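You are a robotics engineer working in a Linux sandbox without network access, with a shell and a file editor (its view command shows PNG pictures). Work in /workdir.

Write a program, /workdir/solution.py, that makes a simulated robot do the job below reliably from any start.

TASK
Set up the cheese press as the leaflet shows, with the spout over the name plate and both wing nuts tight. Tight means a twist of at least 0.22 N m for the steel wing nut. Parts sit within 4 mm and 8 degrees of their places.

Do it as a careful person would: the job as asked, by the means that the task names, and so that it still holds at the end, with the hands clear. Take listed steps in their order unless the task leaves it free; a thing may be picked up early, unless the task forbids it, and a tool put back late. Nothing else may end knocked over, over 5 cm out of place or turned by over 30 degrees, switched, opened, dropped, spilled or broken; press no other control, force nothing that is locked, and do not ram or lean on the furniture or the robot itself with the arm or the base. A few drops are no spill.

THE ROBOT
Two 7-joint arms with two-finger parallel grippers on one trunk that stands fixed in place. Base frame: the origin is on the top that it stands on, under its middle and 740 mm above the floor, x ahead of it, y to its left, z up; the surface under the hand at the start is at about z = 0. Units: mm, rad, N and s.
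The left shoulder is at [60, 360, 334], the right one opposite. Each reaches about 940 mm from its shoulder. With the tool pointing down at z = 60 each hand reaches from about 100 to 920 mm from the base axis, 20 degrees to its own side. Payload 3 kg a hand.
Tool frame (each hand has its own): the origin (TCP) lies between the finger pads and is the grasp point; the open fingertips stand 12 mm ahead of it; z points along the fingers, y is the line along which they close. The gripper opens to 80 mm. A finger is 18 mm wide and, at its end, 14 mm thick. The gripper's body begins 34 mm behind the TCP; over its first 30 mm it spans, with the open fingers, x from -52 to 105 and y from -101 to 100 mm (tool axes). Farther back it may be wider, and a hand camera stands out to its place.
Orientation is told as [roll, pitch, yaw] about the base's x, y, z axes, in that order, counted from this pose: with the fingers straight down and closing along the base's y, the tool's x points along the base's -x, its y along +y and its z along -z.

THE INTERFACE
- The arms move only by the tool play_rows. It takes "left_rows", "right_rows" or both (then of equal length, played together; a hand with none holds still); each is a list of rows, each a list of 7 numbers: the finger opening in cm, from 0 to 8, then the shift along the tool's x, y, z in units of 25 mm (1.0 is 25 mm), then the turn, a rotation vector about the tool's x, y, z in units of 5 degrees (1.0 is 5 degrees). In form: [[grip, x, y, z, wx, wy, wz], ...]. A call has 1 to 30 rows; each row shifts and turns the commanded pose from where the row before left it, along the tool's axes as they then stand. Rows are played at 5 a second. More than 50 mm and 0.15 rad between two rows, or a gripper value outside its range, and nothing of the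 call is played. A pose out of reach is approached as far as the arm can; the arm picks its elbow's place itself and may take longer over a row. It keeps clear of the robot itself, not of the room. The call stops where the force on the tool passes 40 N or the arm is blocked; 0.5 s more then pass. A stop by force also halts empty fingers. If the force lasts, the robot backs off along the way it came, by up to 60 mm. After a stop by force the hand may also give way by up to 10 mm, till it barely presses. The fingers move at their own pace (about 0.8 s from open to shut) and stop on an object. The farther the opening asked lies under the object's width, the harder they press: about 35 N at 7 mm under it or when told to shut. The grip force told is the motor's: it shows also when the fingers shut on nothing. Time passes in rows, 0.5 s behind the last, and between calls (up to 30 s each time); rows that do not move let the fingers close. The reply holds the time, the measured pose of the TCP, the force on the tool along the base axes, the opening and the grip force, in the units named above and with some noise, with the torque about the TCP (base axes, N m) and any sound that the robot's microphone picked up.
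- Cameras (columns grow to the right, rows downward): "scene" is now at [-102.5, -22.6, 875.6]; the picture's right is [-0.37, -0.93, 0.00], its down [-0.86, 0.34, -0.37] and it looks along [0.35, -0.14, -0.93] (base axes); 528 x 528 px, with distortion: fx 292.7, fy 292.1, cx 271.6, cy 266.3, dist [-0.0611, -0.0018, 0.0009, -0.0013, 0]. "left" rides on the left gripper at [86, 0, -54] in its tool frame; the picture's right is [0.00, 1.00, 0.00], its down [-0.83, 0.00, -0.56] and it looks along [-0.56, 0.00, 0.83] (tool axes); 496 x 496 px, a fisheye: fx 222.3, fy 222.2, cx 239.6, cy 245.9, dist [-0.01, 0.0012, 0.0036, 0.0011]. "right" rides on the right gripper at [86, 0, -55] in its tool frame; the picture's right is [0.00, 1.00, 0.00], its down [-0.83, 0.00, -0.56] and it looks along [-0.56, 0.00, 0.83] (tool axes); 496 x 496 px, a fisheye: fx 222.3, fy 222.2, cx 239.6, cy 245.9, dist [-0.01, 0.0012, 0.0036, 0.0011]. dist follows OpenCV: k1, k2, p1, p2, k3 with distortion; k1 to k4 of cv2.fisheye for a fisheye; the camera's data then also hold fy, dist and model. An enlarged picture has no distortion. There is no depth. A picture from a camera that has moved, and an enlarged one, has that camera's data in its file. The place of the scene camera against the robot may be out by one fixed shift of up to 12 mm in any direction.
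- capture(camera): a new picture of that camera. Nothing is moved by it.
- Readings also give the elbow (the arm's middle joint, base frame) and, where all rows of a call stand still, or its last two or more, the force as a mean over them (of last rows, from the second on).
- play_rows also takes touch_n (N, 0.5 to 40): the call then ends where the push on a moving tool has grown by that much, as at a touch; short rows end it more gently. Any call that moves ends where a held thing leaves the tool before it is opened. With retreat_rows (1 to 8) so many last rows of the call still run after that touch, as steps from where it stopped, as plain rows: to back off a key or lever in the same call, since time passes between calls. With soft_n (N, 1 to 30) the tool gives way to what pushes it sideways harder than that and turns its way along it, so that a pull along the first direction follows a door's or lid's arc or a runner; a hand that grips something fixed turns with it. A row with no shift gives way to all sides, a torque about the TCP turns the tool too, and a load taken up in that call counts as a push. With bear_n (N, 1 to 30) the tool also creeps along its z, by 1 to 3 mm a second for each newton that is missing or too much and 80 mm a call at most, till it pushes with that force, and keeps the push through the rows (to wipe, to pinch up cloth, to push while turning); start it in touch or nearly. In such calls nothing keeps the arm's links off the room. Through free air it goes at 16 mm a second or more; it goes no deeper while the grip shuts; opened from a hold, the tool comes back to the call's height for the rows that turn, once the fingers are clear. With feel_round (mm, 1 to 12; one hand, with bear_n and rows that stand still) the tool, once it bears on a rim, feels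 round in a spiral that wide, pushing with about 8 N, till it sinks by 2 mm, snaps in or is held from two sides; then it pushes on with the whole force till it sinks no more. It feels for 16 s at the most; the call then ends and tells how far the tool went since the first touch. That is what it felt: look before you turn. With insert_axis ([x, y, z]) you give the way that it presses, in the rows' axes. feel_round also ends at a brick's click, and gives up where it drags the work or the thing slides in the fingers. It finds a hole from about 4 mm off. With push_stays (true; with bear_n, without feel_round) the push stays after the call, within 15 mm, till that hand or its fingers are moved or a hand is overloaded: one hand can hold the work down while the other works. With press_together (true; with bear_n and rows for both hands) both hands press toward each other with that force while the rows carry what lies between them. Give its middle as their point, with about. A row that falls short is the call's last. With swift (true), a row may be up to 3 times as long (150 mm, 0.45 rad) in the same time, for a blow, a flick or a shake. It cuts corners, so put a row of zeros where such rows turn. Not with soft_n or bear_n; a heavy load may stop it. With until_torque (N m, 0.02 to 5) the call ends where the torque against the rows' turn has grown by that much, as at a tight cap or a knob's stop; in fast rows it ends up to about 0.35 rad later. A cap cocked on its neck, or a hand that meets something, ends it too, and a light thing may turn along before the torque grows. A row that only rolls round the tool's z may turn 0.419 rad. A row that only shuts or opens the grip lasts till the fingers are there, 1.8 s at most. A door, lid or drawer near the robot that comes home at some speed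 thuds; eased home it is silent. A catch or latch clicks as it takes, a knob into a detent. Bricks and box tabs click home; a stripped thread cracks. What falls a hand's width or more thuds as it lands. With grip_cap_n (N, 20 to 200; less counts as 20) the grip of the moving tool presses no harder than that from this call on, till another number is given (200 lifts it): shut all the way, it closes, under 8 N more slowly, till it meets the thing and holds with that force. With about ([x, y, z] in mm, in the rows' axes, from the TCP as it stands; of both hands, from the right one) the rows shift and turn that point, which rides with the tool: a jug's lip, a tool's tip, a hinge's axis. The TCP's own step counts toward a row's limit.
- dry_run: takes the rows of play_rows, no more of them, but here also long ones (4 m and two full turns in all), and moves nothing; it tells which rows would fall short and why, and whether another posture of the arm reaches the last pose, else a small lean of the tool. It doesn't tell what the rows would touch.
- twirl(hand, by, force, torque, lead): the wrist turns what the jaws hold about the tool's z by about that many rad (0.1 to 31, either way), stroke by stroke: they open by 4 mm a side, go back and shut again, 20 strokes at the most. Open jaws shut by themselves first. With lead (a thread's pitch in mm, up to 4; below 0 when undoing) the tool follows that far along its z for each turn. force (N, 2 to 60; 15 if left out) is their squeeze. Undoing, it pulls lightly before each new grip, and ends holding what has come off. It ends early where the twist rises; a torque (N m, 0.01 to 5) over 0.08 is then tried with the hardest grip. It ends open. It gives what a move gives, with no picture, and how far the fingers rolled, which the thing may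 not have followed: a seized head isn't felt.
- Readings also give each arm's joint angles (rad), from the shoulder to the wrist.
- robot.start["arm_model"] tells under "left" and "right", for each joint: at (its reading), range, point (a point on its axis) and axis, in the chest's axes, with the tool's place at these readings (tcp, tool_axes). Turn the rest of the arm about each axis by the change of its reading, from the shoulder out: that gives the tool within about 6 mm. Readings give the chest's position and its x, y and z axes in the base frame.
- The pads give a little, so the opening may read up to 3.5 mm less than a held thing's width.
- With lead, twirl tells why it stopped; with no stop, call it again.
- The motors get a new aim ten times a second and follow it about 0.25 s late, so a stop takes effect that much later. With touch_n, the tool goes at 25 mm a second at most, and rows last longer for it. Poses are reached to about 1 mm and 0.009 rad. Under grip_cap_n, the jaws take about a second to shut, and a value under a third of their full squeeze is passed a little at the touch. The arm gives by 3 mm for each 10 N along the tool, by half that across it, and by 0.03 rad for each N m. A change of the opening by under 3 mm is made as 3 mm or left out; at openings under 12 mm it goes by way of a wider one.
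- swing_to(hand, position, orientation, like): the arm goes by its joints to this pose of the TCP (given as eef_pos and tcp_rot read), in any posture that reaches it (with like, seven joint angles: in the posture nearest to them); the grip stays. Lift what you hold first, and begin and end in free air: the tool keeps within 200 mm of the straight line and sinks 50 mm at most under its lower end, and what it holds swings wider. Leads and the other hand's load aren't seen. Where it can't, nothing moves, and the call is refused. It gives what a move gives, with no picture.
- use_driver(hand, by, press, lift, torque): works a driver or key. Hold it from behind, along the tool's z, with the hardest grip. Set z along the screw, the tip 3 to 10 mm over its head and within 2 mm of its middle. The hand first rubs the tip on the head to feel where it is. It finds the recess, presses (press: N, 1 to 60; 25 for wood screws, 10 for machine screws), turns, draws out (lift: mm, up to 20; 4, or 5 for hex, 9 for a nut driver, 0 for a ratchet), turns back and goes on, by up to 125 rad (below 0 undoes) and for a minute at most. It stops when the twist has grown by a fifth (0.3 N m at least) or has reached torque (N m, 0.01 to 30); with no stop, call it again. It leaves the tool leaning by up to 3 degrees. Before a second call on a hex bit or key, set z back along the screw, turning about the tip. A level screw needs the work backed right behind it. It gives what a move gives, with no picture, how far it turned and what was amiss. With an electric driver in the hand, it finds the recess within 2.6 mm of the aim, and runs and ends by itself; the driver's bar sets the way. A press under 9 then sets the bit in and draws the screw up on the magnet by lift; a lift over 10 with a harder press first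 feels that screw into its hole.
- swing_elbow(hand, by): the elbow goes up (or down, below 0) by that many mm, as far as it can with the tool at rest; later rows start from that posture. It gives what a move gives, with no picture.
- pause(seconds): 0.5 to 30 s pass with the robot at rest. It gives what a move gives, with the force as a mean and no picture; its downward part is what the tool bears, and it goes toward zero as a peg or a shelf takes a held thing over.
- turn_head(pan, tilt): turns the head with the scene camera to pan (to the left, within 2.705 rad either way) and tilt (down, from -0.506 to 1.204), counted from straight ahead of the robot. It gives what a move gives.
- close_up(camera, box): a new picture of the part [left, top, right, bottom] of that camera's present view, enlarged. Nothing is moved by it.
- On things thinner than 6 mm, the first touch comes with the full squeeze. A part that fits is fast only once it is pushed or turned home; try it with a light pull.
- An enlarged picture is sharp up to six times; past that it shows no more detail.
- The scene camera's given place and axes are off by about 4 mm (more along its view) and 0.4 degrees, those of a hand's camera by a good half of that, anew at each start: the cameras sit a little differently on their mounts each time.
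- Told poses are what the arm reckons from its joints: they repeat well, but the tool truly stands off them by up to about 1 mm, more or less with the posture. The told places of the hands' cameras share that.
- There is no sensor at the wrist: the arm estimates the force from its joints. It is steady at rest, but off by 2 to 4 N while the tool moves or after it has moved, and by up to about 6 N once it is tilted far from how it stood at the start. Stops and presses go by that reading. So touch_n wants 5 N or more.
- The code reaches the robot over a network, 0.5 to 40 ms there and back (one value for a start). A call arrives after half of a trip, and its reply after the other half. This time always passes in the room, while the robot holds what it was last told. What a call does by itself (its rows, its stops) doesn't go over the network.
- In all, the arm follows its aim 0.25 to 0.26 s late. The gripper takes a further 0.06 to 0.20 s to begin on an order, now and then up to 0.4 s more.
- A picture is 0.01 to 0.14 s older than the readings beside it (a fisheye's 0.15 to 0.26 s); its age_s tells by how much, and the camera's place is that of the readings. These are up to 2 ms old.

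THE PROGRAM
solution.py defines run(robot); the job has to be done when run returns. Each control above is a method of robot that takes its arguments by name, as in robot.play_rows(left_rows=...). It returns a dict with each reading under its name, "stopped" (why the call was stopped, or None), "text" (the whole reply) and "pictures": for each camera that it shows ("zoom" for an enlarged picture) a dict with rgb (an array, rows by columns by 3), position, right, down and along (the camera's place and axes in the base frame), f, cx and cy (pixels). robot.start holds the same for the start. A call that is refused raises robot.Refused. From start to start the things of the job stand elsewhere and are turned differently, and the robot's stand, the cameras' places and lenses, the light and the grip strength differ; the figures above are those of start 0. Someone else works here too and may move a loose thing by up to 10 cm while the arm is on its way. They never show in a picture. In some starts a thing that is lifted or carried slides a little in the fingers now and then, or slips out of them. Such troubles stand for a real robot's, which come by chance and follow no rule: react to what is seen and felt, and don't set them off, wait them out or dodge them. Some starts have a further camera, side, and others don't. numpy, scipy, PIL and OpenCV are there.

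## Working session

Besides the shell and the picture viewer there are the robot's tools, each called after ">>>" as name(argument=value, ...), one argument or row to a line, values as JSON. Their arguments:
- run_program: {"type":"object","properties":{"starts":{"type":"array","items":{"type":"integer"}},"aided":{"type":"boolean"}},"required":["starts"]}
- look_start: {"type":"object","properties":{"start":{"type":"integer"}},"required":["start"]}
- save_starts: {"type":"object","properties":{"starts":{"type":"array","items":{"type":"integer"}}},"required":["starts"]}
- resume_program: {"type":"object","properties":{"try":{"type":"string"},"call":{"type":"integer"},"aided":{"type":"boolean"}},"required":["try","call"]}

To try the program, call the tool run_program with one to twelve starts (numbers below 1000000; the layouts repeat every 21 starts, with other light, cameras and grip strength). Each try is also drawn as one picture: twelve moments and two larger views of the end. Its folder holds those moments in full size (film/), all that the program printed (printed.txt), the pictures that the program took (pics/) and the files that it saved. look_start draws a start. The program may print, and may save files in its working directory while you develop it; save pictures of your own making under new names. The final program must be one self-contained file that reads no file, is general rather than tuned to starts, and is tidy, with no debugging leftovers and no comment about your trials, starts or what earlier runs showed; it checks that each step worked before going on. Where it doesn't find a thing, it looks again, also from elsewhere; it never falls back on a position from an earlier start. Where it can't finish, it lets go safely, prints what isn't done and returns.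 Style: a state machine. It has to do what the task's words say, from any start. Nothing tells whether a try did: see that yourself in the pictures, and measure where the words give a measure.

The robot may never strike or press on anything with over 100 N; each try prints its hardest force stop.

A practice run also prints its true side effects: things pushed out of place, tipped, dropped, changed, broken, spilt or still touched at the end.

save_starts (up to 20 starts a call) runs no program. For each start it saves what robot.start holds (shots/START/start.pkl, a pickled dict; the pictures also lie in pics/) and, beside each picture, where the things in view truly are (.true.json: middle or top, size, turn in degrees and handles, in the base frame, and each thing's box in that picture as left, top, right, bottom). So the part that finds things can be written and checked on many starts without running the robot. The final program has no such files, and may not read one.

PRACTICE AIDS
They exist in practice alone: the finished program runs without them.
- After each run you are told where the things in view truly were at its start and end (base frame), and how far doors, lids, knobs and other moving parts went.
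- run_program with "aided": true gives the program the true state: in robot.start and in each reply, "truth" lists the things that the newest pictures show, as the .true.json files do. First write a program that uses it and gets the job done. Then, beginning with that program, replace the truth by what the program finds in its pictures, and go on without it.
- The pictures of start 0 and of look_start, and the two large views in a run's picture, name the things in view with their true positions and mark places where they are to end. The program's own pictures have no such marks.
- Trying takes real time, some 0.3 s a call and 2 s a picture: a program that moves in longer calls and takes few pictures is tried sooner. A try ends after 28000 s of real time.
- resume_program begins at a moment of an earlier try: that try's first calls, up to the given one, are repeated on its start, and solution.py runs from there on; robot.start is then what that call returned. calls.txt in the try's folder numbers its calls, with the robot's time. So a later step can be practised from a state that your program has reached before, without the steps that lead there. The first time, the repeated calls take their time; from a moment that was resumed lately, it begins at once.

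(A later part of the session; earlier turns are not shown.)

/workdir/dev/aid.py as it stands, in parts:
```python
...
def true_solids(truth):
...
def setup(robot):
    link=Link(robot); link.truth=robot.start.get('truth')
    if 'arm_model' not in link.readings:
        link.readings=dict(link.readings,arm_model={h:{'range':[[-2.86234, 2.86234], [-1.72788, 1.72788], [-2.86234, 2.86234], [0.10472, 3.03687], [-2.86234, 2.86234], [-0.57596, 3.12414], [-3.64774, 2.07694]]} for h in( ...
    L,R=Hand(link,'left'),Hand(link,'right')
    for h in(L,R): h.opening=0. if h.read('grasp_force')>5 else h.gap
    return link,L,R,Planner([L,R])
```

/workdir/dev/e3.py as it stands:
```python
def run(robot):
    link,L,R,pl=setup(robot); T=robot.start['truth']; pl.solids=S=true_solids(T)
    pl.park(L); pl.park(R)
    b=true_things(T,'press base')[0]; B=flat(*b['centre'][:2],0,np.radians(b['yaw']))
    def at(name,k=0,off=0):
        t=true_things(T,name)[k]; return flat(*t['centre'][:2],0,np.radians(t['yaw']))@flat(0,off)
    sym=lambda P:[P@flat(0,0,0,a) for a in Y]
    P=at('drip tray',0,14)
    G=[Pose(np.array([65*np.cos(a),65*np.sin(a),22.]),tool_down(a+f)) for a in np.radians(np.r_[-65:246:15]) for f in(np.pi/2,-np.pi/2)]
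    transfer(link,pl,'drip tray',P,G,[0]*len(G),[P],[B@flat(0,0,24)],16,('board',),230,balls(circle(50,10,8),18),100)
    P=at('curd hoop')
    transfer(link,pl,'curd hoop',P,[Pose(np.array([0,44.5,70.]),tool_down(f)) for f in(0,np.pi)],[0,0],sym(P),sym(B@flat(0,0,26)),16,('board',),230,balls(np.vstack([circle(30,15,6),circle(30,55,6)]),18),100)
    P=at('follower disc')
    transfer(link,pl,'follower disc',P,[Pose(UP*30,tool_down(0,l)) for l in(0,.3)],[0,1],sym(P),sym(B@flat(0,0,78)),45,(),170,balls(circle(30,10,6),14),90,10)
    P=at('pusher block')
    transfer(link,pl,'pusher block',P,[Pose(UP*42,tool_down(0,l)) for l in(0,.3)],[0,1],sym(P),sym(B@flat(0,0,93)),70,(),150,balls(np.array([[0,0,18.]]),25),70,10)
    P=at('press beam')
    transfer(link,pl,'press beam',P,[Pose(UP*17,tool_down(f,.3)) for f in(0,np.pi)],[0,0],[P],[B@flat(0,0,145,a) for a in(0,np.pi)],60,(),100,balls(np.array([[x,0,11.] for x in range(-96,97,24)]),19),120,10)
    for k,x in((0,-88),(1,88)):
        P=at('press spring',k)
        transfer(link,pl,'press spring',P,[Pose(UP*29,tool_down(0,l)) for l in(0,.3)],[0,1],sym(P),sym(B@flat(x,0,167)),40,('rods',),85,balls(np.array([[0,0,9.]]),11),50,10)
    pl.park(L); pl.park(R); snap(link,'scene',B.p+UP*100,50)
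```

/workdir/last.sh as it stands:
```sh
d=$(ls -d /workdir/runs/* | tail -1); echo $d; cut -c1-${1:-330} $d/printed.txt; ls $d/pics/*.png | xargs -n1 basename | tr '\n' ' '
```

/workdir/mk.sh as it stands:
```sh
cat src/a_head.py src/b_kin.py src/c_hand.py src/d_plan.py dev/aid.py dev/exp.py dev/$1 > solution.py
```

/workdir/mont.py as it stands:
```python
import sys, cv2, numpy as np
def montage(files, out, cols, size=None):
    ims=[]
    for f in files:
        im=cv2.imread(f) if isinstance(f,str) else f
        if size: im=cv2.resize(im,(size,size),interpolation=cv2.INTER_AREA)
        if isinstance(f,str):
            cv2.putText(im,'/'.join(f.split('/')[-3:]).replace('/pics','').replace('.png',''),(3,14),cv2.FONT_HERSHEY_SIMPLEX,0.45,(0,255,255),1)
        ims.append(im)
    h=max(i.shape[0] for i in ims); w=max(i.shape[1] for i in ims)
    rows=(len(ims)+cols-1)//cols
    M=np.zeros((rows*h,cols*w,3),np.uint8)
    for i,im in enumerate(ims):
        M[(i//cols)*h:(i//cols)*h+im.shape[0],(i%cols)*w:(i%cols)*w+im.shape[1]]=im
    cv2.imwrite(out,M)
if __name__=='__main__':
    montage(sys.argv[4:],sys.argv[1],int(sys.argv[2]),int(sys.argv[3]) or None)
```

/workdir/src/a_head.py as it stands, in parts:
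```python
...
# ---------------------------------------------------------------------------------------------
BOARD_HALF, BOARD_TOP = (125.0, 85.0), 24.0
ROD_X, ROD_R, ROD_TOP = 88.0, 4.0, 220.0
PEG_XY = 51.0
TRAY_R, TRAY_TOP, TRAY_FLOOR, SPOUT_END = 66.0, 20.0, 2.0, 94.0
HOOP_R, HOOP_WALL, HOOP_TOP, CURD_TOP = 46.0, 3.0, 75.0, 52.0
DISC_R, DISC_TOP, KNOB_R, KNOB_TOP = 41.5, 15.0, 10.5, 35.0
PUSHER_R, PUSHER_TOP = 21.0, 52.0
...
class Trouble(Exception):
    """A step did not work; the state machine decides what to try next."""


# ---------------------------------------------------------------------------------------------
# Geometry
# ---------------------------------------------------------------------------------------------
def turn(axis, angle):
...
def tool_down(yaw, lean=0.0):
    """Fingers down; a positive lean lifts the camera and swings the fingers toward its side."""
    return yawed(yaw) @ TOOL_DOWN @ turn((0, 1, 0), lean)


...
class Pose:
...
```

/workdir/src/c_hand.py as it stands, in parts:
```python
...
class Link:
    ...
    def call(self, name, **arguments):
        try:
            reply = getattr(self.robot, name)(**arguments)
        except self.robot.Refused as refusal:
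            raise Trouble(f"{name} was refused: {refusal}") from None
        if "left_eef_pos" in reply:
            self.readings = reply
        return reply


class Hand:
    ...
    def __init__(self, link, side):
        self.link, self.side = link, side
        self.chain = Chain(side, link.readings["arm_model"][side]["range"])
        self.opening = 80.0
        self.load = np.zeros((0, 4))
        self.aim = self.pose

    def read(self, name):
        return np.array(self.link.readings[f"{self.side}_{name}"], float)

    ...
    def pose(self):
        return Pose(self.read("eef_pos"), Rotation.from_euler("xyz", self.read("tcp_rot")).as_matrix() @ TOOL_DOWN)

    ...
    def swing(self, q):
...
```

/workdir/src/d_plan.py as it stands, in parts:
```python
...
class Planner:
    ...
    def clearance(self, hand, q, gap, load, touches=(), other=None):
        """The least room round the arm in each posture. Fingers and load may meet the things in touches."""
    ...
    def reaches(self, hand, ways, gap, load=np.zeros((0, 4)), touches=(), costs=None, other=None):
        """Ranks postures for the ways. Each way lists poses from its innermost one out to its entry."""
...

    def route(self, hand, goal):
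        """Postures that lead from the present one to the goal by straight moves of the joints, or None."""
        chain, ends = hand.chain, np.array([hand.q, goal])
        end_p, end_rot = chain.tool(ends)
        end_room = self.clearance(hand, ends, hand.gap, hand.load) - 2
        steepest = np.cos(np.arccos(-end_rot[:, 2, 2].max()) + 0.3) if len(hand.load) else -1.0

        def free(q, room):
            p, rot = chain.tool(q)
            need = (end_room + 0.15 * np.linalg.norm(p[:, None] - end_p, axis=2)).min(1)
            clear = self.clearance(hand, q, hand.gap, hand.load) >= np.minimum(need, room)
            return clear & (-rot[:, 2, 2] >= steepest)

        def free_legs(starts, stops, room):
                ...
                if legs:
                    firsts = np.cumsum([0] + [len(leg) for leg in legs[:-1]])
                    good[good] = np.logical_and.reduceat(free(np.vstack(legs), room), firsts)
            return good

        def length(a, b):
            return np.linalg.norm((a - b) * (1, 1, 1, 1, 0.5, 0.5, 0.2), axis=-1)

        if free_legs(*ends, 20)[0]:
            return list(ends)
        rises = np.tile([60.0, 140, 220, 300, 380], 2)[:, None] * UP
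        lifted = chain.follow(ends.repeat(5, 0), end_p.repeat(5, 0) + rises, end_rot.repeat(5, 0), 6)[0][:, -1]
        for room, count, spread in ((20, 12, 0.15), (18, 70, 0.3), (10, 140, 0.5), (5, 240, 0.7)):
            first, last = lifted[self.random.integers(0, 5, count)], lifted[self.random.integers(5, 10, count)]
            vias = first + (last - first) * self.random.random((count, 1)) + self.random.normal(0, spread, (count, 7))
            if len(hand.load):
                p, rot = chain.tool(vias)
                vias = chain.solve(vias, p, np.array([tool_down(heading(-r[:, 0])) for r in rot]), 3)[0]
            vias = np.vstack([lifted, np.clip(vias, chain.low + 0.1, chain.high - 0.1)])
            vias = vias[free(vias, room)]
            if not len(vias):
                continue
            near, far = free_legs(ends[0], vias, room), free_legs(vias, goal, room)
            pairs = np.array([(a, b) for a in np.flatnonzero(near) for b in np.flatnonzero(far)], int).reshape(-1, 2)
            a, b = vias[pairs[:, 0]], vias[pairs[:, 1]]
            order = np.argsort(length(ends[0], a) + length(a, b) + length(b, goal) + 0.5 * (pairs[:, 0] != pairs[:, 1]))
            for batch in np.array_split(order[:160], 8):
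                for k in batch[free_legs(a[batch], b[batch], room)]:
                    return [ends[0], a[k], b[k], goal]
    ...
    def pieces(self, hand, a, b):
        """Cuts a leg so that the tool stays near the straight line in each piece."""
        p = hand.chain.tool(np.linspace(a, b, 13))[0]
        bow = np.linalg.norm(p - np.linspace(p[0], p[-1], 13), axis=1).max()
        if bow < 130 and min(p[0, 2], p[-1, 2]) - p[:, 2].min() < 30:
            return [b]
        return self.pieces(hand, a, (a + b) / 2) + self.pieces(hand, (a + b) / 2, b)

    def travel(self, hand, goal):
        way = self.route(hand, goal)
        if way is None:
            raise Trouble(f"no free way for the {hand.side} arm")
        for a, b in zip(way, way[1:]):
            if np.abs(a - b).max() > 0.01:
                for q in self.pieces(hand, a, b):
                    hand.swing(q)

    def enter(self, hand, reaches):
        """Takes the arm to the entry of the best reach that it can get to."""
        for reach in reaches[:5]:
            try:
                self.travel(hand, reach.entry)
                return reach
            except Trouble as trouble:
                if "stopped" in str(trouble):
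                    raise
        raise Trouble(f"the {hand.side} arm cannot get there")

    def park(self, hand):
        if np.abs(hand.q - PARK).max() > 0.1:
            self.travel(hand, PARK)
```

View /workdir/start0/pics/000_scene.png

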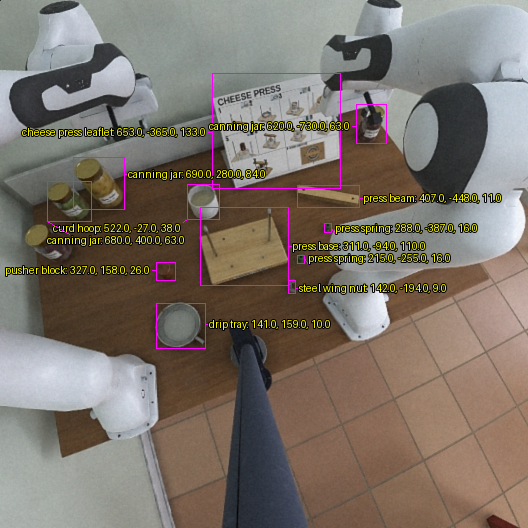

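```bash
cd /workdir; ls runs pics; cat runs/009*/calls.txt | cut -c1-150 | tail -75; python lay.py
```

```text
pics:
lay.png
m1.png
m2.png

runs:
002_start0
003_start0
004_start0
005_start0
006_start0
007_start0
008_start0
009_start0
1 2.1 s swing_to
2 4.6 s swing_to
3 6.3 s play_rows
4 8.4 s swing_to
5 10.0 s swing_to
6 11.3 s swing_to
7 11.3 s capture
8 11.3 s close_up
9 12.7 s play_rows
10 13.4 s play_rows
11 14.1 s play_rows
12 15.2 s play_rows
13 16.4 s play_rows
14 18.3 s play_rows
15 18.3 s capture
16 18.3 s close_up
17 20.9 s swing_to
18 22.1 s swing_to
19 24.2 s play_rows
20 24.9 s play_rows
21 25.7 s play_rows
22 25.7 s capture
23 25.7 s close_up
24 27.2 s play_rows
25 28.3 s play_rows
26 29.8 s play_rows
27 32.1 s play_rows
28 32.1 s capture
29 34.4 s swing_to
30 37.0 s swing_to
31 38.3 s play_rows
32 40.7 s swing_to
33 42.3 s swing_to
34 42.3 s capture
35 42.3 s close_up
36 43.6 s play_rows
37 45.1 s play_rows
38 45.9 s play_rows
39 47.0 s play_rows
40 48.1 s play_rows
41 50.2 s play_rows
42 50.2 s capture
43 50.2 s close_up
44 51.8 s swing_to
45 53.9 s play_rows
46 54.6 s play_rows
47 55.3 s play_rows
48 55.3 s capture
49 55.4 s close_up
50 56.7 s play_rows
51 57.8 s play_rows
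52 58.8 s play_rows
53 61.1 s play_rows
54 61.1 s capture
55 64.2 s swing_to
56 65.4 s play_rows
57 67.9 s swing_to
58 70.5 s swing_to
59 70.5 s capture
60 70.5 s close_up
61 71.8 s play_rows
62 72.5 s play_rows
63 73.3 s play_rows
64 74.4 s play_rows
65 75.5 s play_rows
66 77.6 s play_rows
67 77.6 s capture
68 77.6 s close_up
0 11 {'press spring': 2, 'steel wing nut': 2} [0, 0, 90, 90] [([311.0, -94.0], -93.0)]
1 11 {'press spring': 2, 'steel wing nut': 2} [0, 0, 90, 90] [([245.0, 73.0], -157.0)]
2 11 {'press spring': 2, 'steel wing nut': 2} [0, 0, 90, 90] [([323.0, -91.0], 180.0)]
3 11 {'press spring': 2, 'steel wing nut': 2} [0, 0, 90, 90] [([366.0, 195.0], -93.0)]
4 11 {'press spring': 2, 'steel wing nut': 2} [0, 0, 90, 90] [([325.0, -199.0], 89.0)]
5 11 {'press spring': 2, 'steel wing nut': 2} [0, 0, 90, 90] [([368.0, 265.0], -96.0)]
6 11 {'press spring': 2, 'steel wing nut': 2} [0, 0, 90, 90] [([482.0, 424.0], 103.0)]
7 11 {'press spring': 2, 'steel wing nut': 2} [0, 0, 90, 90] [([372.0, 57.0], -101.0)]
8 11 {'press spring': 2, 'steel wing nut': 2} [0, 0, 90, 90] [([284.0, -100.0], 6.0)]
9 10 {'press spring': 2, 'steel wing nut': 2} [0, 0, 90, 90] [([351.0, -224.0], -87.0)]
10 10 {'press spring': 1, 'steel wing nut': 2} [0, 90, 90] [([363.0, -135.0], -105.0)]
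11 11 {'press spring': 2, 'steel wing nut': 2} [0, 0, 90, 90] [([198.0, -12.0], 176.0)]
12 11 {'press spring': 2, 'steel wing nut': 2} [0, 0, 90, 90] [([373.0, 246.0], 180.0)]
13 9 {'press spring': 1, 'steel wing nut': 2} [0, 90, 90] [([286.0, -72.0], 2.0)]
14 11 {'press spring': 2, 'steel wing nut': 2} [0, 0, 90, 90] [([336.0, 163.0], -104.0)]
15 11 {'press spring': 2, 'steel wing nut': 2} [0, 0, 90, 90] [([387.0, 276.0], 76.0)]
16 11 {'press spring': 2, 'steel wing nut': 2} [0, 0, 90, 90] [([350.0, 180.0], 22.0)]
17 11 {'press spring': 2, 'steel wing nut': 2} [0, 0, 90, 90] [([380.0, 171.0], -81.0)]
18 11 {'press spring': 2, 'steel wing nut': 2} [0, 0, 90, 90] [([234.0, -178.0], 0.0)]
19 11 {'press spring': 2, 'steel wing nut': 2} [0, 0, 90, 90] [([219.0, 22.0], 17.0)]
```

View /workdir/pics/lay.png

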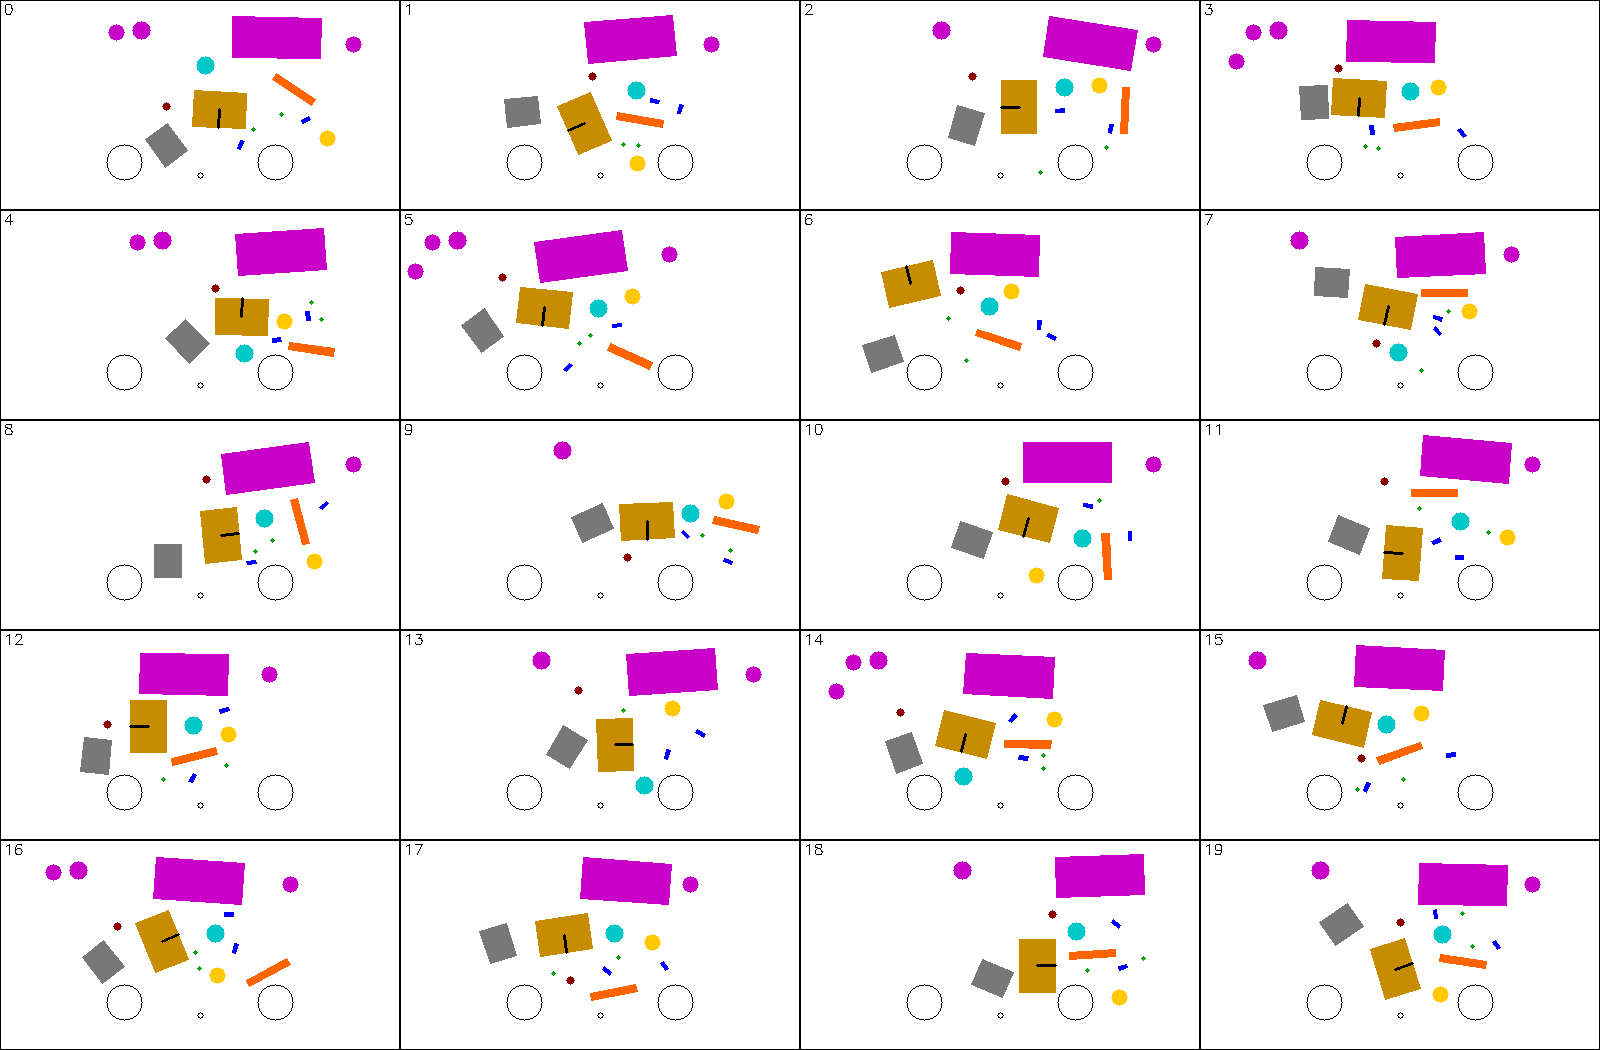

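```bash
cd /workdir; sh last.sh 400 | tail -22; cat dev/feas.py
```

```text
  #62 play_ r t72.5 p[173.8, -607.5, 45.2] r[-0.004, 0.003, 1.344] F[-2.5, 0.5, 1.8] T[-0.04, -0.19, 0.14] g44.6/0   
  #63 play_ r t73.3 p[172.9, -608.2, 44.0] r[0.002, -0.003, 1.344] F[-2.4, 1.0, 0.0] T[-0.22, -0.28, 0.02] g44.6/0   
  #64 play_ r t74.4 p[172.4, -608.1, 30.1] r[0.002, -0.003, 1.344] F[-1.3, 0.9, 0.8] T[-0.14, -0.08, 0.25] g44.6/0 {'touch_n': 6.0}  
  #65 play_ r t75.5 p[172.3, -608.1, 30.1] r[0.002, -0.003, 1.344] F[-1.8, 0.7, 1.5] T[-0.16, -0.12, 0.23] g22.8/35   
  #66 play_ r t77.6 p[173.0, -608.3, 120.1] r[0.002, -0.003, 1.344] F[-0.8, -0.2, 0.9] T[0.0, 0.14, 0.14] g22.8/36   
[([173.0, -608.0, 108.0], -178.0, 0, [90.0, 125.0])] expect [ 172.96 -608.2    90.1 ]
  #69 swing_to REFUSED swing_to was refused: it found no way there; nothing moved {'hand': 'right', 'position': [219.4449680354345, -583.2866120289619, 87.07324034204566], 'orientation': [-0.08174968087881573, 0.22702609093317272, 1.6986565195927374], 'like': [0.4362795987801464, -0.05139231494805202, -1.7121043221028858, 2.900909937870309, -2.092203818605032, 0.007141539151444554, -0.898571099435
Traceback (most recent call last):
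  File "solution.py", line 632, in run
    transfer(link,pl,'follower disc',P,[Pose(UP*30,tool_down(0,l)) for l in(0,.3)],[0,1],sym(P),sym(B@flat(0,0,78)),45,(),170,balls(circle(30,10,6),14),90,10)
    ~~~~~~~~^^^^^^^^^^^^^^^^^^^^^^^^^^^^^^^^^^^^^^^^^^^^^^^^^^^^^^^^^^^^^^^^^^^^^^^^^^^^^^^^^^^^^^^^^^^^^^^^^^^^^^^^^^^^^^^^^^^^^^^^^^^^^^^^^^^^^^^^^^^^^^^^^^
  File "solution.py", line 614, in transfer
    pl.enter(h,[rb]); h.settle(v.shifted(UP*min(hover,{'press beam':62,'press spring':60,'pusher block':28,'follower disc':30}.get(name,20))))
    ~~~~~~~~^^^^^^^^
  File "solution.py", line 535, in enter
    raise Trouble(f"the {hand.side} arm cannot get there")
<run_path>.Trouble: the right arm cannot get there
000_left.png 000_right.png 000_scene.png 008_right.png 009_zoom.png 018_right.png 019_zoom.png 026_right.png 027_zoom.png 033_right.png 041_left.png 042_zoom.png 050_left.png 051_zoom.png 057_left.png 058_zoom.png 064_left.png 071_right.png 072_zoom.png 080_right.png 081_zoom.png import pickle,sys,json,glob
exec(''.join(open(f'/workdir/src/{n}.py').read() for n in('a_head','b_kin','c_hand','d_plan'))+open('/workdir/dev/aid.py').read())
sys.path.insert(0,'/workdir'); from lay import things
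class FR:
    def __init__(s,st): s.start=st
def mock(s):
    st=pickle.load(open(f'/workdir/shots/{s}/start.pkl','rb'))
    for h in('left','right'): st[h+'_joint angles']=PARK.tolist()
    link,L,R,pl=setup(FR(st)); T=things(s); pl.solids=true_solids(T)
    b=true_things(T,'press base')[0]; B=flat(*b['centre'][:2],0,np.radians(b['yaw']))
    hp=st['head pan, tilt']; lf=true_things(T,'canning jar')
    shift={-730:0,-530:200,-330:400}
    ys=[j['centre'][1]+730 for j in lf if j['centre'][0]==620]+[j['centre'][1]-280 for j in lf if j['centre'][0]==690]
    pl.solids['walls']=[prism(1275,0,0,2000,0,(500,2000)),prism(0,1650+(ys[0] if ys else 400),0,2000,0,(2000,1000))]
    return L,R,pl,T,B
Y=np.arange(12)*np.pi/6
def best(rs):
    d={}
    for r in rs: d.setdefault(r.index,r)
    return d
def combo(pl,hands,G,picks,puts,gap,key,touch,hover,pen):
    out=[]
    for h in hands:
        W=[(i,P@g) for i,g in enumerate(G) for P in picks]; V=[(i,P@g) for i,g in enumerate(G) for P in puts]
        a=pl.reaches(h,[[w,w.shifted(UP*90)] for i,w in W],gap,touches=(key,'table')); b=pl.reaches(h,[[w,w.shifted(UP*hover)] for i,w in V],gap,touches=touch)
        A={};Bb={}
        for r in a: A.setdefault(W[r.index][0],r)
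        for r in b: Bb.setdefault(V[r.index][0],r)
        c=[(A[i].cost+Bb[i].cost+pen[i],i) for i in A if i in Bb]
        if c:
            cc,i=min(c); out.append('%s %4.1f(%2d,%2d|%.1f)'%(h.side[0],cc,A[i].clearance,Bb[i].clearance,pen[i]))
        else: out.append('%s ---%s%s         '%(h.side[0],'P' if A else '-','D' if Bb else '-'))
    return ' '.join(out)
if __name__=='__main__':
  for s in range(20):
    L,R,pl,T,B=mock(s); S=pl.solids; H=(L,R); line=[]
    leans=(0,.3,-.3,.55); pen=[0,1,1.1,2.5]
    def one(name,G,pen,sym,z,gap,touch,hover,off=0,at=(0,)):
        for t,x in zip(true_things(T,name),at):
            P=flat(*t['centre'][:2],0,np.radians(t['yaw']))@flat(0,off); key=key_of(S,name,P.p)
            picks=[P@flat(0,0,0,a) for a in (sym if name!='press beam' else [0])]; puts=[B@flat(x,0,z,a) for a in sym]
            line.append(name.split()[-1][:4]+' '+combo(pl,H,G,picks,puts,gap,key,touch,hover,pen)); del S[key]
    GG=[(Pose(np.array([65*np.cos(a),65*np.sin(a),19.]),tool_down(a+f,l)),p) for a in np.radians(np.r_[-65:246:15]) for f in(np.pi/2,-np.pi/2) for l,p in zip(leans,pen)]
    one('drip tray',[g for g,p in GG],[p for g,p in GG],[0],24,16,('board',),230,14)
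    GG=[(Pose(np.array([0,44.5,72.]),tool_down(f,l)),p) for f in(0,np.pi) for l,p in zip(leans,pen)]
    one('curd hoop',[g for g,p in GG],[p for g,p in GG],np.arange(24)*np.pi/12,26,16,('board',),230)
    one('follower disc',[Pose(UP*30,tool_down(0,l)) for l in leans],pen,np.arange(24)*np.pi/12,78,45,(),170)
    one('pusher block',[Pose(UP*42,tool_down(0,l)) for l in leans],pen,np.arange(24)*np.pi/12,93,70,(),150)
    one('press beam',[Pose(UP*17,tool_down(f,l)) for f in(0,np.pi) for l in(.3,.5,0,-.3)],[0,1,0,1]*2,[0,np.pi],145,60,(),90)
    one('press spring',[Pose(UP*29,tool_down(0,l)) for l in leans],pen,Y,167,40,('rods',),80,at=(88,-88))
    print(s,'\n  '+'\n  '.join(' | '.join(line[i:i+4]) for i in (0,4)),flush=True)
```

```bash
cd /workdir; python - <<'E'
import re
p='src/a_head.py'; s=open(p).read()
s=s.replace("(125.0, 85.0), 24.0","(125.0, 85.0), 32.0").replace("66.0, 20.0, 2.0, 94.0","66.0, 20.0, 4.0, 94.0").replace("41.5, 15.0, 10.5, 35.0","41.5, 15.0, 11.5, 35.0")
s=s.replace('''next."""
''','''next."""


class Refusal(Trouble):
    """The robot refused a call, and nothing moved."""
''',1)
open(p,'w').write(s)
p='src/c_hand.py'; s=open(p).read()
s=s.replace('raise Trouble(f"{name} was refused','raise Refusal(f"{name} was refused').replace("        self.aim = self.pose\n\n    def read","        self.load_tilt = np.pi\n        self.aim = self.pose\n\n    def read")
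open(p,'w').write(s)
p='src/d_plan.py'; s=open(p).read()
s=s.replace("def route(self, hand, goal):","def route(self, hand, goal, direct=True):")
s=s.replace("+ 0.3) if len(hand.load) else -1.0","+ hand.load_tilt) if len(hand.load) else -1.0")
s=s.replace("return clear & (-rot[:, 2, 2] >= steepest)","return clear & (-rot[:, 2, 2] >= steepest) & (p[:, 2] > end_p[:, 2].min() - 25)")
s=s.replace("if free_legs(*ends, 20)[0]:","if direct and free_legs(*ends, 20)[0]:")
s=s.replace("""            vias = vias[free(vias, room)]
""","""            vias = vias[free(vias, room) & (direct | (self.random.random(len(vias)) < 0.5))]
""")
a=s.index("    def travel"); b=s.index("    def park")
s=s[:a]+'''    def travel(self, hand, goal):
        """Takes the arm to the posture; where the robot refuses a way, tries others."""
        for attempt in range(3):
            way = self.route(hand, goal, direct=attempt == 0)
            if way is None:
                break
            try:
                for a, b in zip(way, way[1:]):
                    if np.abs(a - b).max() > 0.01:
                        for q in self.pieces(hand, a, b):
                            hand.swing(q)
                return
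            except Refusal:
                continue
        raise Refusal(f"no free way for the {hand.side} arm")

    def enter(self, hand, reaches):
        """Takes the arm to the entry of the best reach that it can get to."""
        for reach in reaches[:5]:
            try:
                self.travel(hand, reach.entry)
                return reach
            except Refusal:
                continue
        raise Refusal(f"the {hand.side} arm cannot get there")

'''+s[b:]
open(p,'w').write(s)
p='dev/exp.py'; s=open(p).read()
s=s.replace("    pl.enter(h,[rb]);","    h.load_tilt=.35 if name in('drip tray','curd hoop') else .9\n    pl.enter(h,[rb]);")
open(p,'w').write(s)
p='dev/e3.py'; s=open(p).read()
for a,b in((',0,24)',',0,32)'),(',0,26)',',0,36)'),(',0,78)',',0,88)'),(',0,93)',',0,103)'),(',0,145,',',0,155,'),(',0,167)',',0,177)')): s=s.replace(a,b)
s=s.replace(",90,10)",",90,20)").replace(",70,10)",",70,20)").replace(",120,10)",",120,20)").replace(",50,10)",",50,20)")
open(p,'w').write(s)
E
sh mk.sh e3.py; python -c "import solution"
```

```text
(no output)
```

>>> run_program(
  starts=[0],
  aided=true,
)

```text
start 0: the program crashed; ended at 74 s after 66 calls; force stops 0; side effects: sk follower is still touched; picture: runs/010_start0/film.png
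truly, at the start (base frame, mm): press base middle [311.0, -94.0, 110.0], turned -93.0 degrees; drip tray middle [141.0, 159.0, 10.0], turned -54.0 degrees; curd hoop middle [522.0, -27.0, 38.0], turned 119.0 degrees; follower disc middle [173.0, -608.0, 18.0], turned -178.0 degrees; pusher block middle [327.0, 158.0, 26.0], turned -165.0 degrees; press beam middle [407.0, -448.0, 11.0], turned 57.0 degrees; press spring middle [288.0, -387.0, 16.0], turned 48.0 degrees; press spring middle [215.0, -255.0, 16.0], turned 158.0 degrees; steel wing nut middle [142.0, -194.0, 9.0], turned -22.0 degrees; steel wing nut middle [261.0, -504.0, 9.0], turned 119.0 degrees; cheese press leaflet middle [653.0, -365.0, 133.0], turned -91.0 degrees; canning jar middle [690.0, 280.0, 84.0], turned -76.0 degrees; canning jar middle [620.0, -730.0, 63.0], turned -104.0 degrees; canning jar middle [680.0, 400.0, 63.0], turned -90.0 degrees
truly, at the end (base frame, mm): press base middle [311.0, -94.0, 110.0], turned -93.0 degrees; drip tray middle [298.0, -93.0, 42.0], turned -94.0 degrees; curd hoop middle [311.0, -95.0, 74.0], turned 86.0 degrees; follower disc middle [121.0, -625.0, 110.0], turned 173.0 degrees; pusher block middle [327.0, 158.0, 26.0], turned -165.0 degrees; press beam middle [407.0, -448.0, 11.0], turned 57.0 degrees; press spring middle [288.0, -387.0, 16.0], turned 48.0 degrees; press spring middle [215.0, -255.0, 16.0], turned 158.0 degrees; steel wing nut middle [142.0, -194.0, 9.0], turned -22.0 degrees; steel wing nut middle [261.0, -504.0, 9.0], turned 119.0 degrees
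  #60 play_ r t72.7 p[172.4, -607.9, 120.3] r[0.0, 0.002, 1.34] F[-1.4, -0.4, 0.6] T[0.2, 0.03, -0.04] g22.8/35   
[([173.0, -607.0, 108.0], -178.0, 0, [90.0, 125.0])] expect [ 172.39 -607.96   90.3 ]
  #63 swing r t73.9 p[120.5, -624.6, 122.3] r[-0.002, 0.011, 1.185] F[-0.8, -0.4, 2.4] T[0.23, 0.24, 0.1] g22.8/36   qerr 0.03
  #64 swing_to REFUSED swing_to was refused: it found no way there; nothing moved {'hand': 'right', 'position': [512.3779953204265, -466.8358399176794, 212.6150821942657], 'orientation': [-0.5564118789218893, -0.04663311580329865, 0.8544112781887239], 'like': [0.2666533368407268, -0.14274724385981521, -0.601141094349503, 2.658228062865771, -1.3351310173785642, 0.2390349672927518, 0.07049560485744844]}
  #65 swing_to REFUSED swing_to was refused: it found no way there; nothing moved {'hand': 'right', 'position': [527.9007797149534, -492.9343510109571, 240.1239906599318], 'orientation': [-0.6174263213677657, -0.01892945305250726, 0.8039123039135384], 'like': [0.27870178304989957, -0.170829407897015, -0.6160000000000001, 2.60586172414971, -1.322, 0.3252639958650386, 0.05468264013109033]}
  #66 swing_to REFUSED swing_to was refused: it found no way there; nothing moved {'hand': 'right', 'position': [475.8295389399557, -512.9699341662222, 203.33702889756137], 'orientation': [-0.5284101399322428, -0.08747675197064231, 0.704124897125984], 'like': [0.24898428531423522, -0.19073941722481447, -0.7314205561480889, 2.7109381277650932, -1.404024093068822, 0.23695001381961966, 0.14750640447331403]}
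Traceback (most recent call last):
  File "solution.py", line 644, in run
    transfer(link,pl,'follower disc',P,[Pose(UP*30,tool_down(0,l)) for l in(0,.3)],[0,1],sym(P),sym(B@flat(0,0,88)),45,(),170,balls(circle(30,10,6),14),90,20)
    ~~~~~~~~^^^^^^^^^^^^^^^^^^^^^^^^^^^^^^^^^^^^^^^^^^^^^^^^^^^^^^^^^^^^^^^^^^^^^^^^^^^^^^^^^^^^^^^^^^^^^^^^^^^^^^^^^^^^^^^^^^^^^^^^^^^^^^^^^^^^^^^^^^^^^^^^^^
  File "solution.py", line 626, in transfer
    pl.enter(h,[rb]); h.settle(v.shifted(UP*min(hover,{'press beam':62,'press spring':60,'pusher block':28,'follower disc':30}.get(name,20))))
    ~~~~~~~~^^^^^^^^
  File "solution.py", line 546, in enter
    raise Refusal(f"the {hand.side} arm cannot get there")
<run_path>.Refusal: the right arm cannot get there
```

```bash
cd /workdir; tail -8 runs/010_start0/calls.txt; cat > dev/e4.py <<'E'
def run(robot):
    link,L,R,pl=setup(robot); T=robot.start.get('truth') or []
    q0=R.q; print(q0, L.q)
    goal=np.array([0.2666, -0.1427, -0.6011, 2.6582, -1.3351, 0.2390, 0.0705])
    for k in np.linspace(0,1,11):
        q=q0+(goal-q0)*k; P=R.chain.pose(q); print('%.1f'%k,P.p,'tilt %.2f'%np.arccos(-P.R[2,2]),pl.clearance(R,q[None],23,np.zeros((0,4))))
    for k in (1,.8,.6,.45,.3,.2,.1):
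        try:
            R.swing(q0+(goal-q0)*k); print('ok',k,R.q); break
        except Refusal: pass
    q1=R.q
    for k in (1,.8,.6,.45,.3,.2,.1):
        try:
            R.swing(q1+(goal-q1)*k); print('ok',k,R.q); break
        except Refusal: pass
E
sh mk.sh e4.py
```

```text
56 66.8 s close_up
57 68.1 s play_rows
58 69.2 s play_rows
59 70.8 s play_rows
60 72.7 s play_rows
61 72.8 s capture
62 72.8 s close_up
63 73.9 s swing_to
```

>>> resume_program(
  try="010_start0",
  call=63,
  aided=true,
)

```text
start 0: the program ran to its end; ended at 77 s after 7 calls; force stops 0; side effects: sk follower is still touched; picture: runs/011_start0/film.png
truly, at the start (base frame, mm): press base middle [311.0, -94.0, 110.0], turned -93.0 degrees; drip tray middle [141.0, 159.0, 10.0], turned -54.0 degrees; curd hoop middle [522.0, -27.0, 38.0], turned 119.0 degrees; follower disc middle [173.0, -608.0, 18.0], turned -178.0 degrees; pusher block middle [327.0, 158.0, 26.0], turned -165.0 degrees; press beam middle [407.0, -448.0, 11.0], turned 57.0 degrees; press spring middle [288.0, -387.0, 16.0], turned 48.0 degrees; press spring middle [215.0, -255.0, 16.0], turned 158.0 degrees; steel wing nut middle [142.0, -194.0, 9.0], turned -22.0 degrees; steel wing nut middle [261.0, -504.0, 9.0], turned 119.0 degrees; cheese press leaflet middle [653.0, -365.0, 133.0], turned -91.0 degrees; canning jar middle [690.0, 280.0, 84.0], turned -76.0 degrees; canning jar middle [620.0, -730.0, 63.0], turned -104.0 degrees; canning jar middle [680.0, 400.0, 63.0], turned -90.0 degrees
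truly, at the end (base frame, mm): press base middle [311.0, -94.0, 110.0], turned -93.0 degrees; drip tray middle [298.0, -93.0, 42.0], turned -94.0 degrees; curd hoop middle [311.0, -95.0, 74.0], turned 86.0 degrees; follower disc middle [477.0, -542.0, 173.0], turned 162.0 degrees; pusher block middle [327.0, 158.0, 26.0], turned -165.0 degrees; press beam middle [407.0, -448.0, 11.0], turned 57.0 degrees; press spring middle [288.0, -387.0, 16.0], turned 48.0 degrees; press spring middle [215.0, -255.0, 16.0], turned 158.0 degrees; steel wing nut middle [142.0, -194.0, 9.0], turned -22.0 degrees; steel wing nut middle [261.0, -504.0, 9.0], turned 119.0 degrees; cheese press leaflet middle [653.0, -365.0, 133.0], turned -91.0 degrees; canning jar middle [620.0, -730.0, 63.0], turned -104.0 degrees
80.44 -632.67  125.64] tilt 0.29 [53.34]
0.4 [ 328.9  -623.25  134.04] tilt 0.36 [53.55]
0.5 [ 373.26 -608.22  144.89] tilt 0.43 [53.76]
0.6 [ 412.76 -588.05  157.48] tilt 0.48 [53.97]
0.7 [ 446.8  -563.25  171.11] tilt 0.52 [54.19]
0.8 [ 474.95 -534.39  185.18] tilt 0.54 [54.4]
0.9 [ 496.88 -502.06  199.16] tilt 0.56 [54.61]
1.0 [ 512.39 -466.84  212.61] tilt 0.56 [54.83]
  #1 swing_to REFUSED swing_to was refused: it found no way there; nothing moved {'hand': 'right', 'position': [512.3867605015663, -466.8426094101883, 212.61205984612866], 'orientation': [-0.556406148256733, -0.04664852423826571, 0.8543853882058029], 'like': [0.26660000000000006, -0.1427, -0.6011, 2.6582, -1.3351, 0.239, 0.0705]}
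  #2 swing_to REFUSED swing_to was refused: it found no way there; nothing moved {'hand': 'right', 'position': [474.94924193485156, -534.3898952839065, 185.18453420162223], 'orientation': [-0.5435168918983811, 0.018828987935848973, 0.9268852661364212], 'like': [0.16188000000000008, -0.06596000000000002, -0.7272799999999999, 2.65056, -1.5968799999999999, 0.0948, 0.062]}
  #3 swing_to REFUSED swing_to was refused: it found no way there; nothing moved {'hand': 'right', 'position': [412.7592390579906, -588.0452365715197, 157.47929617132013], 'orientation': [-0.47363956159701676, 0.0739387548911572, 1.0048763282373938], 'like': [0.057160000000000044, 0.010780000000000012, -0.85346, 2.64292, -1.85866, -0.0494, 0.0535]}
  #4 swing r t75.5 p[351.5, -615.8, 139.1] r[-0.386, 0.096, 1.063] F[-1.2, -0.7, -0.4] T[-0.07, -0.07, 0.03] g22.8/35   qerr 0.09
ok 0.45 [-0.04  0.07 -0.92  2.62 -2.13 -0.16  0.14]
  #5 swing_to REFUSED swing_to was refused: it found no way there; nothing moved {'hand': 'right', 'position': [512.3867605015662, -466.8426094101884, 212.61205984612866], 'orientation': [-0.556406148256733, -0.04664852423826571, 0.8543853882058029], 'like': [0.2666, -0.1427, -0.6011, 2.6582, -1.3351, 0.23900000000000002, 0.0705]}
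  #6 swing_to REFUSED swing_to was refused: it found no way there; nothing moved {'hand': 'right', 'position': [496.07540334590374, -504.7614020607394, 198.5380978385939], 'orientation': [-0.5618982273548367, -0.01278721699158969, 0.8934406362805047], 'like': [0.20528, -0.09956000000000002, -0.66448, 2.65056, -1.4942799999999998, 0.15880000000000002, 0.08399999999999999]}
  #7 swing r t76.9 p[471.2, -538.9, 183.7] r[-0.551, 0.023, 0.934] F[-3.0, 0.3, 0.7] T[-0.01, -0.12, 0.28] g22.8/36   qerr 0.04
ok 0.6 [ 0.18 -0.06 -0.77  2.64 -1.67  0.09  0.11]
```

```bash
cd /workdir; cat > dev/e5.py <<'E'
import pickle
def run(robot):
    link,L,R,pl=setup(robot)
    T=[dict(name=n,centre=c,yaw=y,size=s,foot_top_z=[0,s[2]]) for n,c,y,s in [('press base',[311,-94,110],-93,[250,170,220]),('pusher block',[327,158,26],0,[42,42,52]),('press beam',[407,-448,11],57,[220,34,22]),('cheese press leaflet',[653,-365,133],-91,[420,193,265]),('canning jar',[690,280,84],0,[90,90,168]),('canning jar',[620,-730,63],0,[80,80,126]),('canning jar',[680,400,63],0,[80,80,126]),('curd hoop',[311,-94,60],0,[132,132,115]),('press spring',[288,-387,16],0,[18,18,32]),('press spring',[215,-255,16],0,[18,18,32])]]
    pl.solids=true_solids(T); rg=np.random.default_rng(1); log=[]
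    load=np.array([[0,0,15,45.]]) if R.opening==0 else np.zeros((0,4))
    if R.opening>0:
        pl.park(L); pl.park(R)
    while len(log)<110:
        P=Pose(np.array([rg.uniform(50,600),rg.uniform(-700,0),rg.uniform(90,380)]),tool_down(rg.uniform(-3.2,3.2),rg.uniform(-.5,.5)))
        rs=pl.reaches(R,[[P]],R.gap,load)
        if not rs: continue
        g=rs[rg.integers(len(rs))].entry; path=np.linspace(R.q,g,40)
        c=pl.clearance(R,path,R.gap,load).min()
        if c<8: continue
        q0=R.q
        try: R.swing(g); ok=True
        except Refusal: ok=False
        log.append((q0,g,ok,R.q,c))
    pickle.dump((log,pl.solids,load),open('swings.pkl','wb'))
    print(sum(l[2] for l in log),len(log))
E
sh mk.sh e5.py
```

```text
(no output)
```

>>> resume_program(
  try="010_start0",
  call=63,
)

```text
start 0: the program ran to its end; ended at 82 s after 110 calls; force stops 0; side effects: sk follower is still touched; picture: runs/012_start0/film.png
truly, at the start (base frame, mm): press base middle [311.0, -94.0, 110.0], turned -93.0 degrees; drip tray middle [141.0, 159.0, 10.0], turned -54.0 degrees; curd hoop middle [522.0, -27.0, 38.0], turned 119.0 degrees; follower disc middle [173.0, -608.0, 18.0], turned -178.0 degrees; pusher block middle [327.0, 158.0, 26.0], turned -165.0 degrees; press beam middle [407.0, -448.0, 11.0], turned 57.0 degrees; press spring middle [288.0, -387.0, 16.0], turned 48.0 degrees; press spring middle [215.0, -255.0, 16.0], turned 158.0 degrees; steel wing nut middle [142.0, -194.0, 9.0], turned -22.0 degrees; steel wing nut middle [261.0, -504.0, 9.0], turned 119.0 degrees; cheese press leaflet middle [653.0, -365.0, 133.0], turned -91.0 degrees; canning jar middle [690.0, 280.0, 84.0], turned -76.0 degrees;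 canning jar middle [620.0, -730.0, 63.0], turned -104.0 degrees; canning jar middle [680.0, 400.0, 63.0], turned -90.0 degrees
truly, at the end (base frame, mm): press base middle [311.0, -94.0, 110.0], turned -93.0 degrees; drip tray middle [298.0, -93.0, 42.0], turned -94.0 degrees; curd hoop middle [311.0, -95.0, 74.0], turned 86.0 degrees; follower disc middle [164.0, -637.0, 118.0], turned -98.0 degrees; pusher block middle [327.0, 158.0, 26.0], turned -165.0 degrees; press beam middle [407.0, -448.0, 11.0], turned 57.0 degrees; press spring middle [288.0, -387.0, 16.0], turned 48.0 degrees; press spring middle [215.0, -255.0, 16.0], turned 158.0 degrees; steel wing nut middle [142.0, -194.0, 9.0], turned -22.0 degrees; steel wing nut middle [261.0, -504.0, 9.0], turned 119.0 degrees
88873856998311, 2.2349840084219212, 0.40833452322041613, 0.7109388231954046, 1.6488905127833708]}
  #105 swing_to REFUSED swing_to was refused: it found no way there; nothing moved {'hand': 'right', 'position': [245.94330435232126, -175.49483318779818, 301.56083644555474], 'orientation': [-2.220446049250313e-16, 0.1829980203089694, 2.447454288392911], 'like': [0.5883429178799428, -1.0050082286087898, 0.3135851791690409, 2.941934210018569, 0.08897331571699965, 1.162085768447715, -1.7187780353342075]}
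  #106 swing_to REFUSED swing_to was refused: it found no way there; nothing moved {'hand': 'right', 'position': [305.84535155338045, -30.95165863073106, 348.7958622778615], 'orientation': [0.0, -0.07299006448202094, -0.34530417505399474], 'like': [1.9002966675438948, -0.6706379926983368, -0.8202376440389841, 2.4510825326117724, -0.5792959111344272, 1.242664216826381, 1.7537236241192597]}
  #107 swing_to REFUSED swing_to was refused: it found no way there; nothing moved {'hand': 'right', 'position': [133.43271751584763, -628.315010247642, 193.59106989145744], 'orientation': [0.0, -0.431395124640755, -1.826583537501298], 'like': [-1.3487217078140918, -0.2913559998008337, 0.46827127475421254, 2.821225202631015, 2.536265286469523, -0.3862107979341611, -1.6539180867215035]}
  #108 swing_to REFUSED swing_to was refused: it found no way there; nothing moved {'hand': 'right', 'position': [578.6465946976905, -218.82813320056943, 353.1554186410376], 'orientation': [-2.220446049250313e-16, 0.146054369170024, 2.370348424285895], 'like': [1.6029421073397354, -0.2602591575284845, -1.2247635431987798, 2.1148096616732417, -0.4282815363732902, 1.0939933821775953, -1.7937434938481855]}
  #109 swing_to REFUSED swing_to was refused: it found no way there; nothing moved {'hand': 'right', 'position': [322.4298528260623, -237.18974419373336, 259.7413848156382], 'orientation': [1.1102230246251565e-16, -0.16402973665107257, 1.5220658754452572], 'like': [-0.4387205016362256, -1.1134628395411408, 0.8177845052587014, 2.9204999356185444, 0.9208182472707832, 1.3098549120691623, -1.8384842192068485]}
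  #110 swing_to REFUSED swing_to was refused: it found no way there; nothing moved {'hand': 'right', 'position': [152.06888476558544, -636.2621562815584, 110.58294637320046], 'orientation': [0.0, 0.12858794554620312, 0.8765909503348623], 'like': [-1.6161530860514368, 0.17093566172771538, 0.6051333641634448, 2.6011142166834604, 2.5759068424407903, -0.4167659761951599, 1.7665477415027404]}
1 110
```

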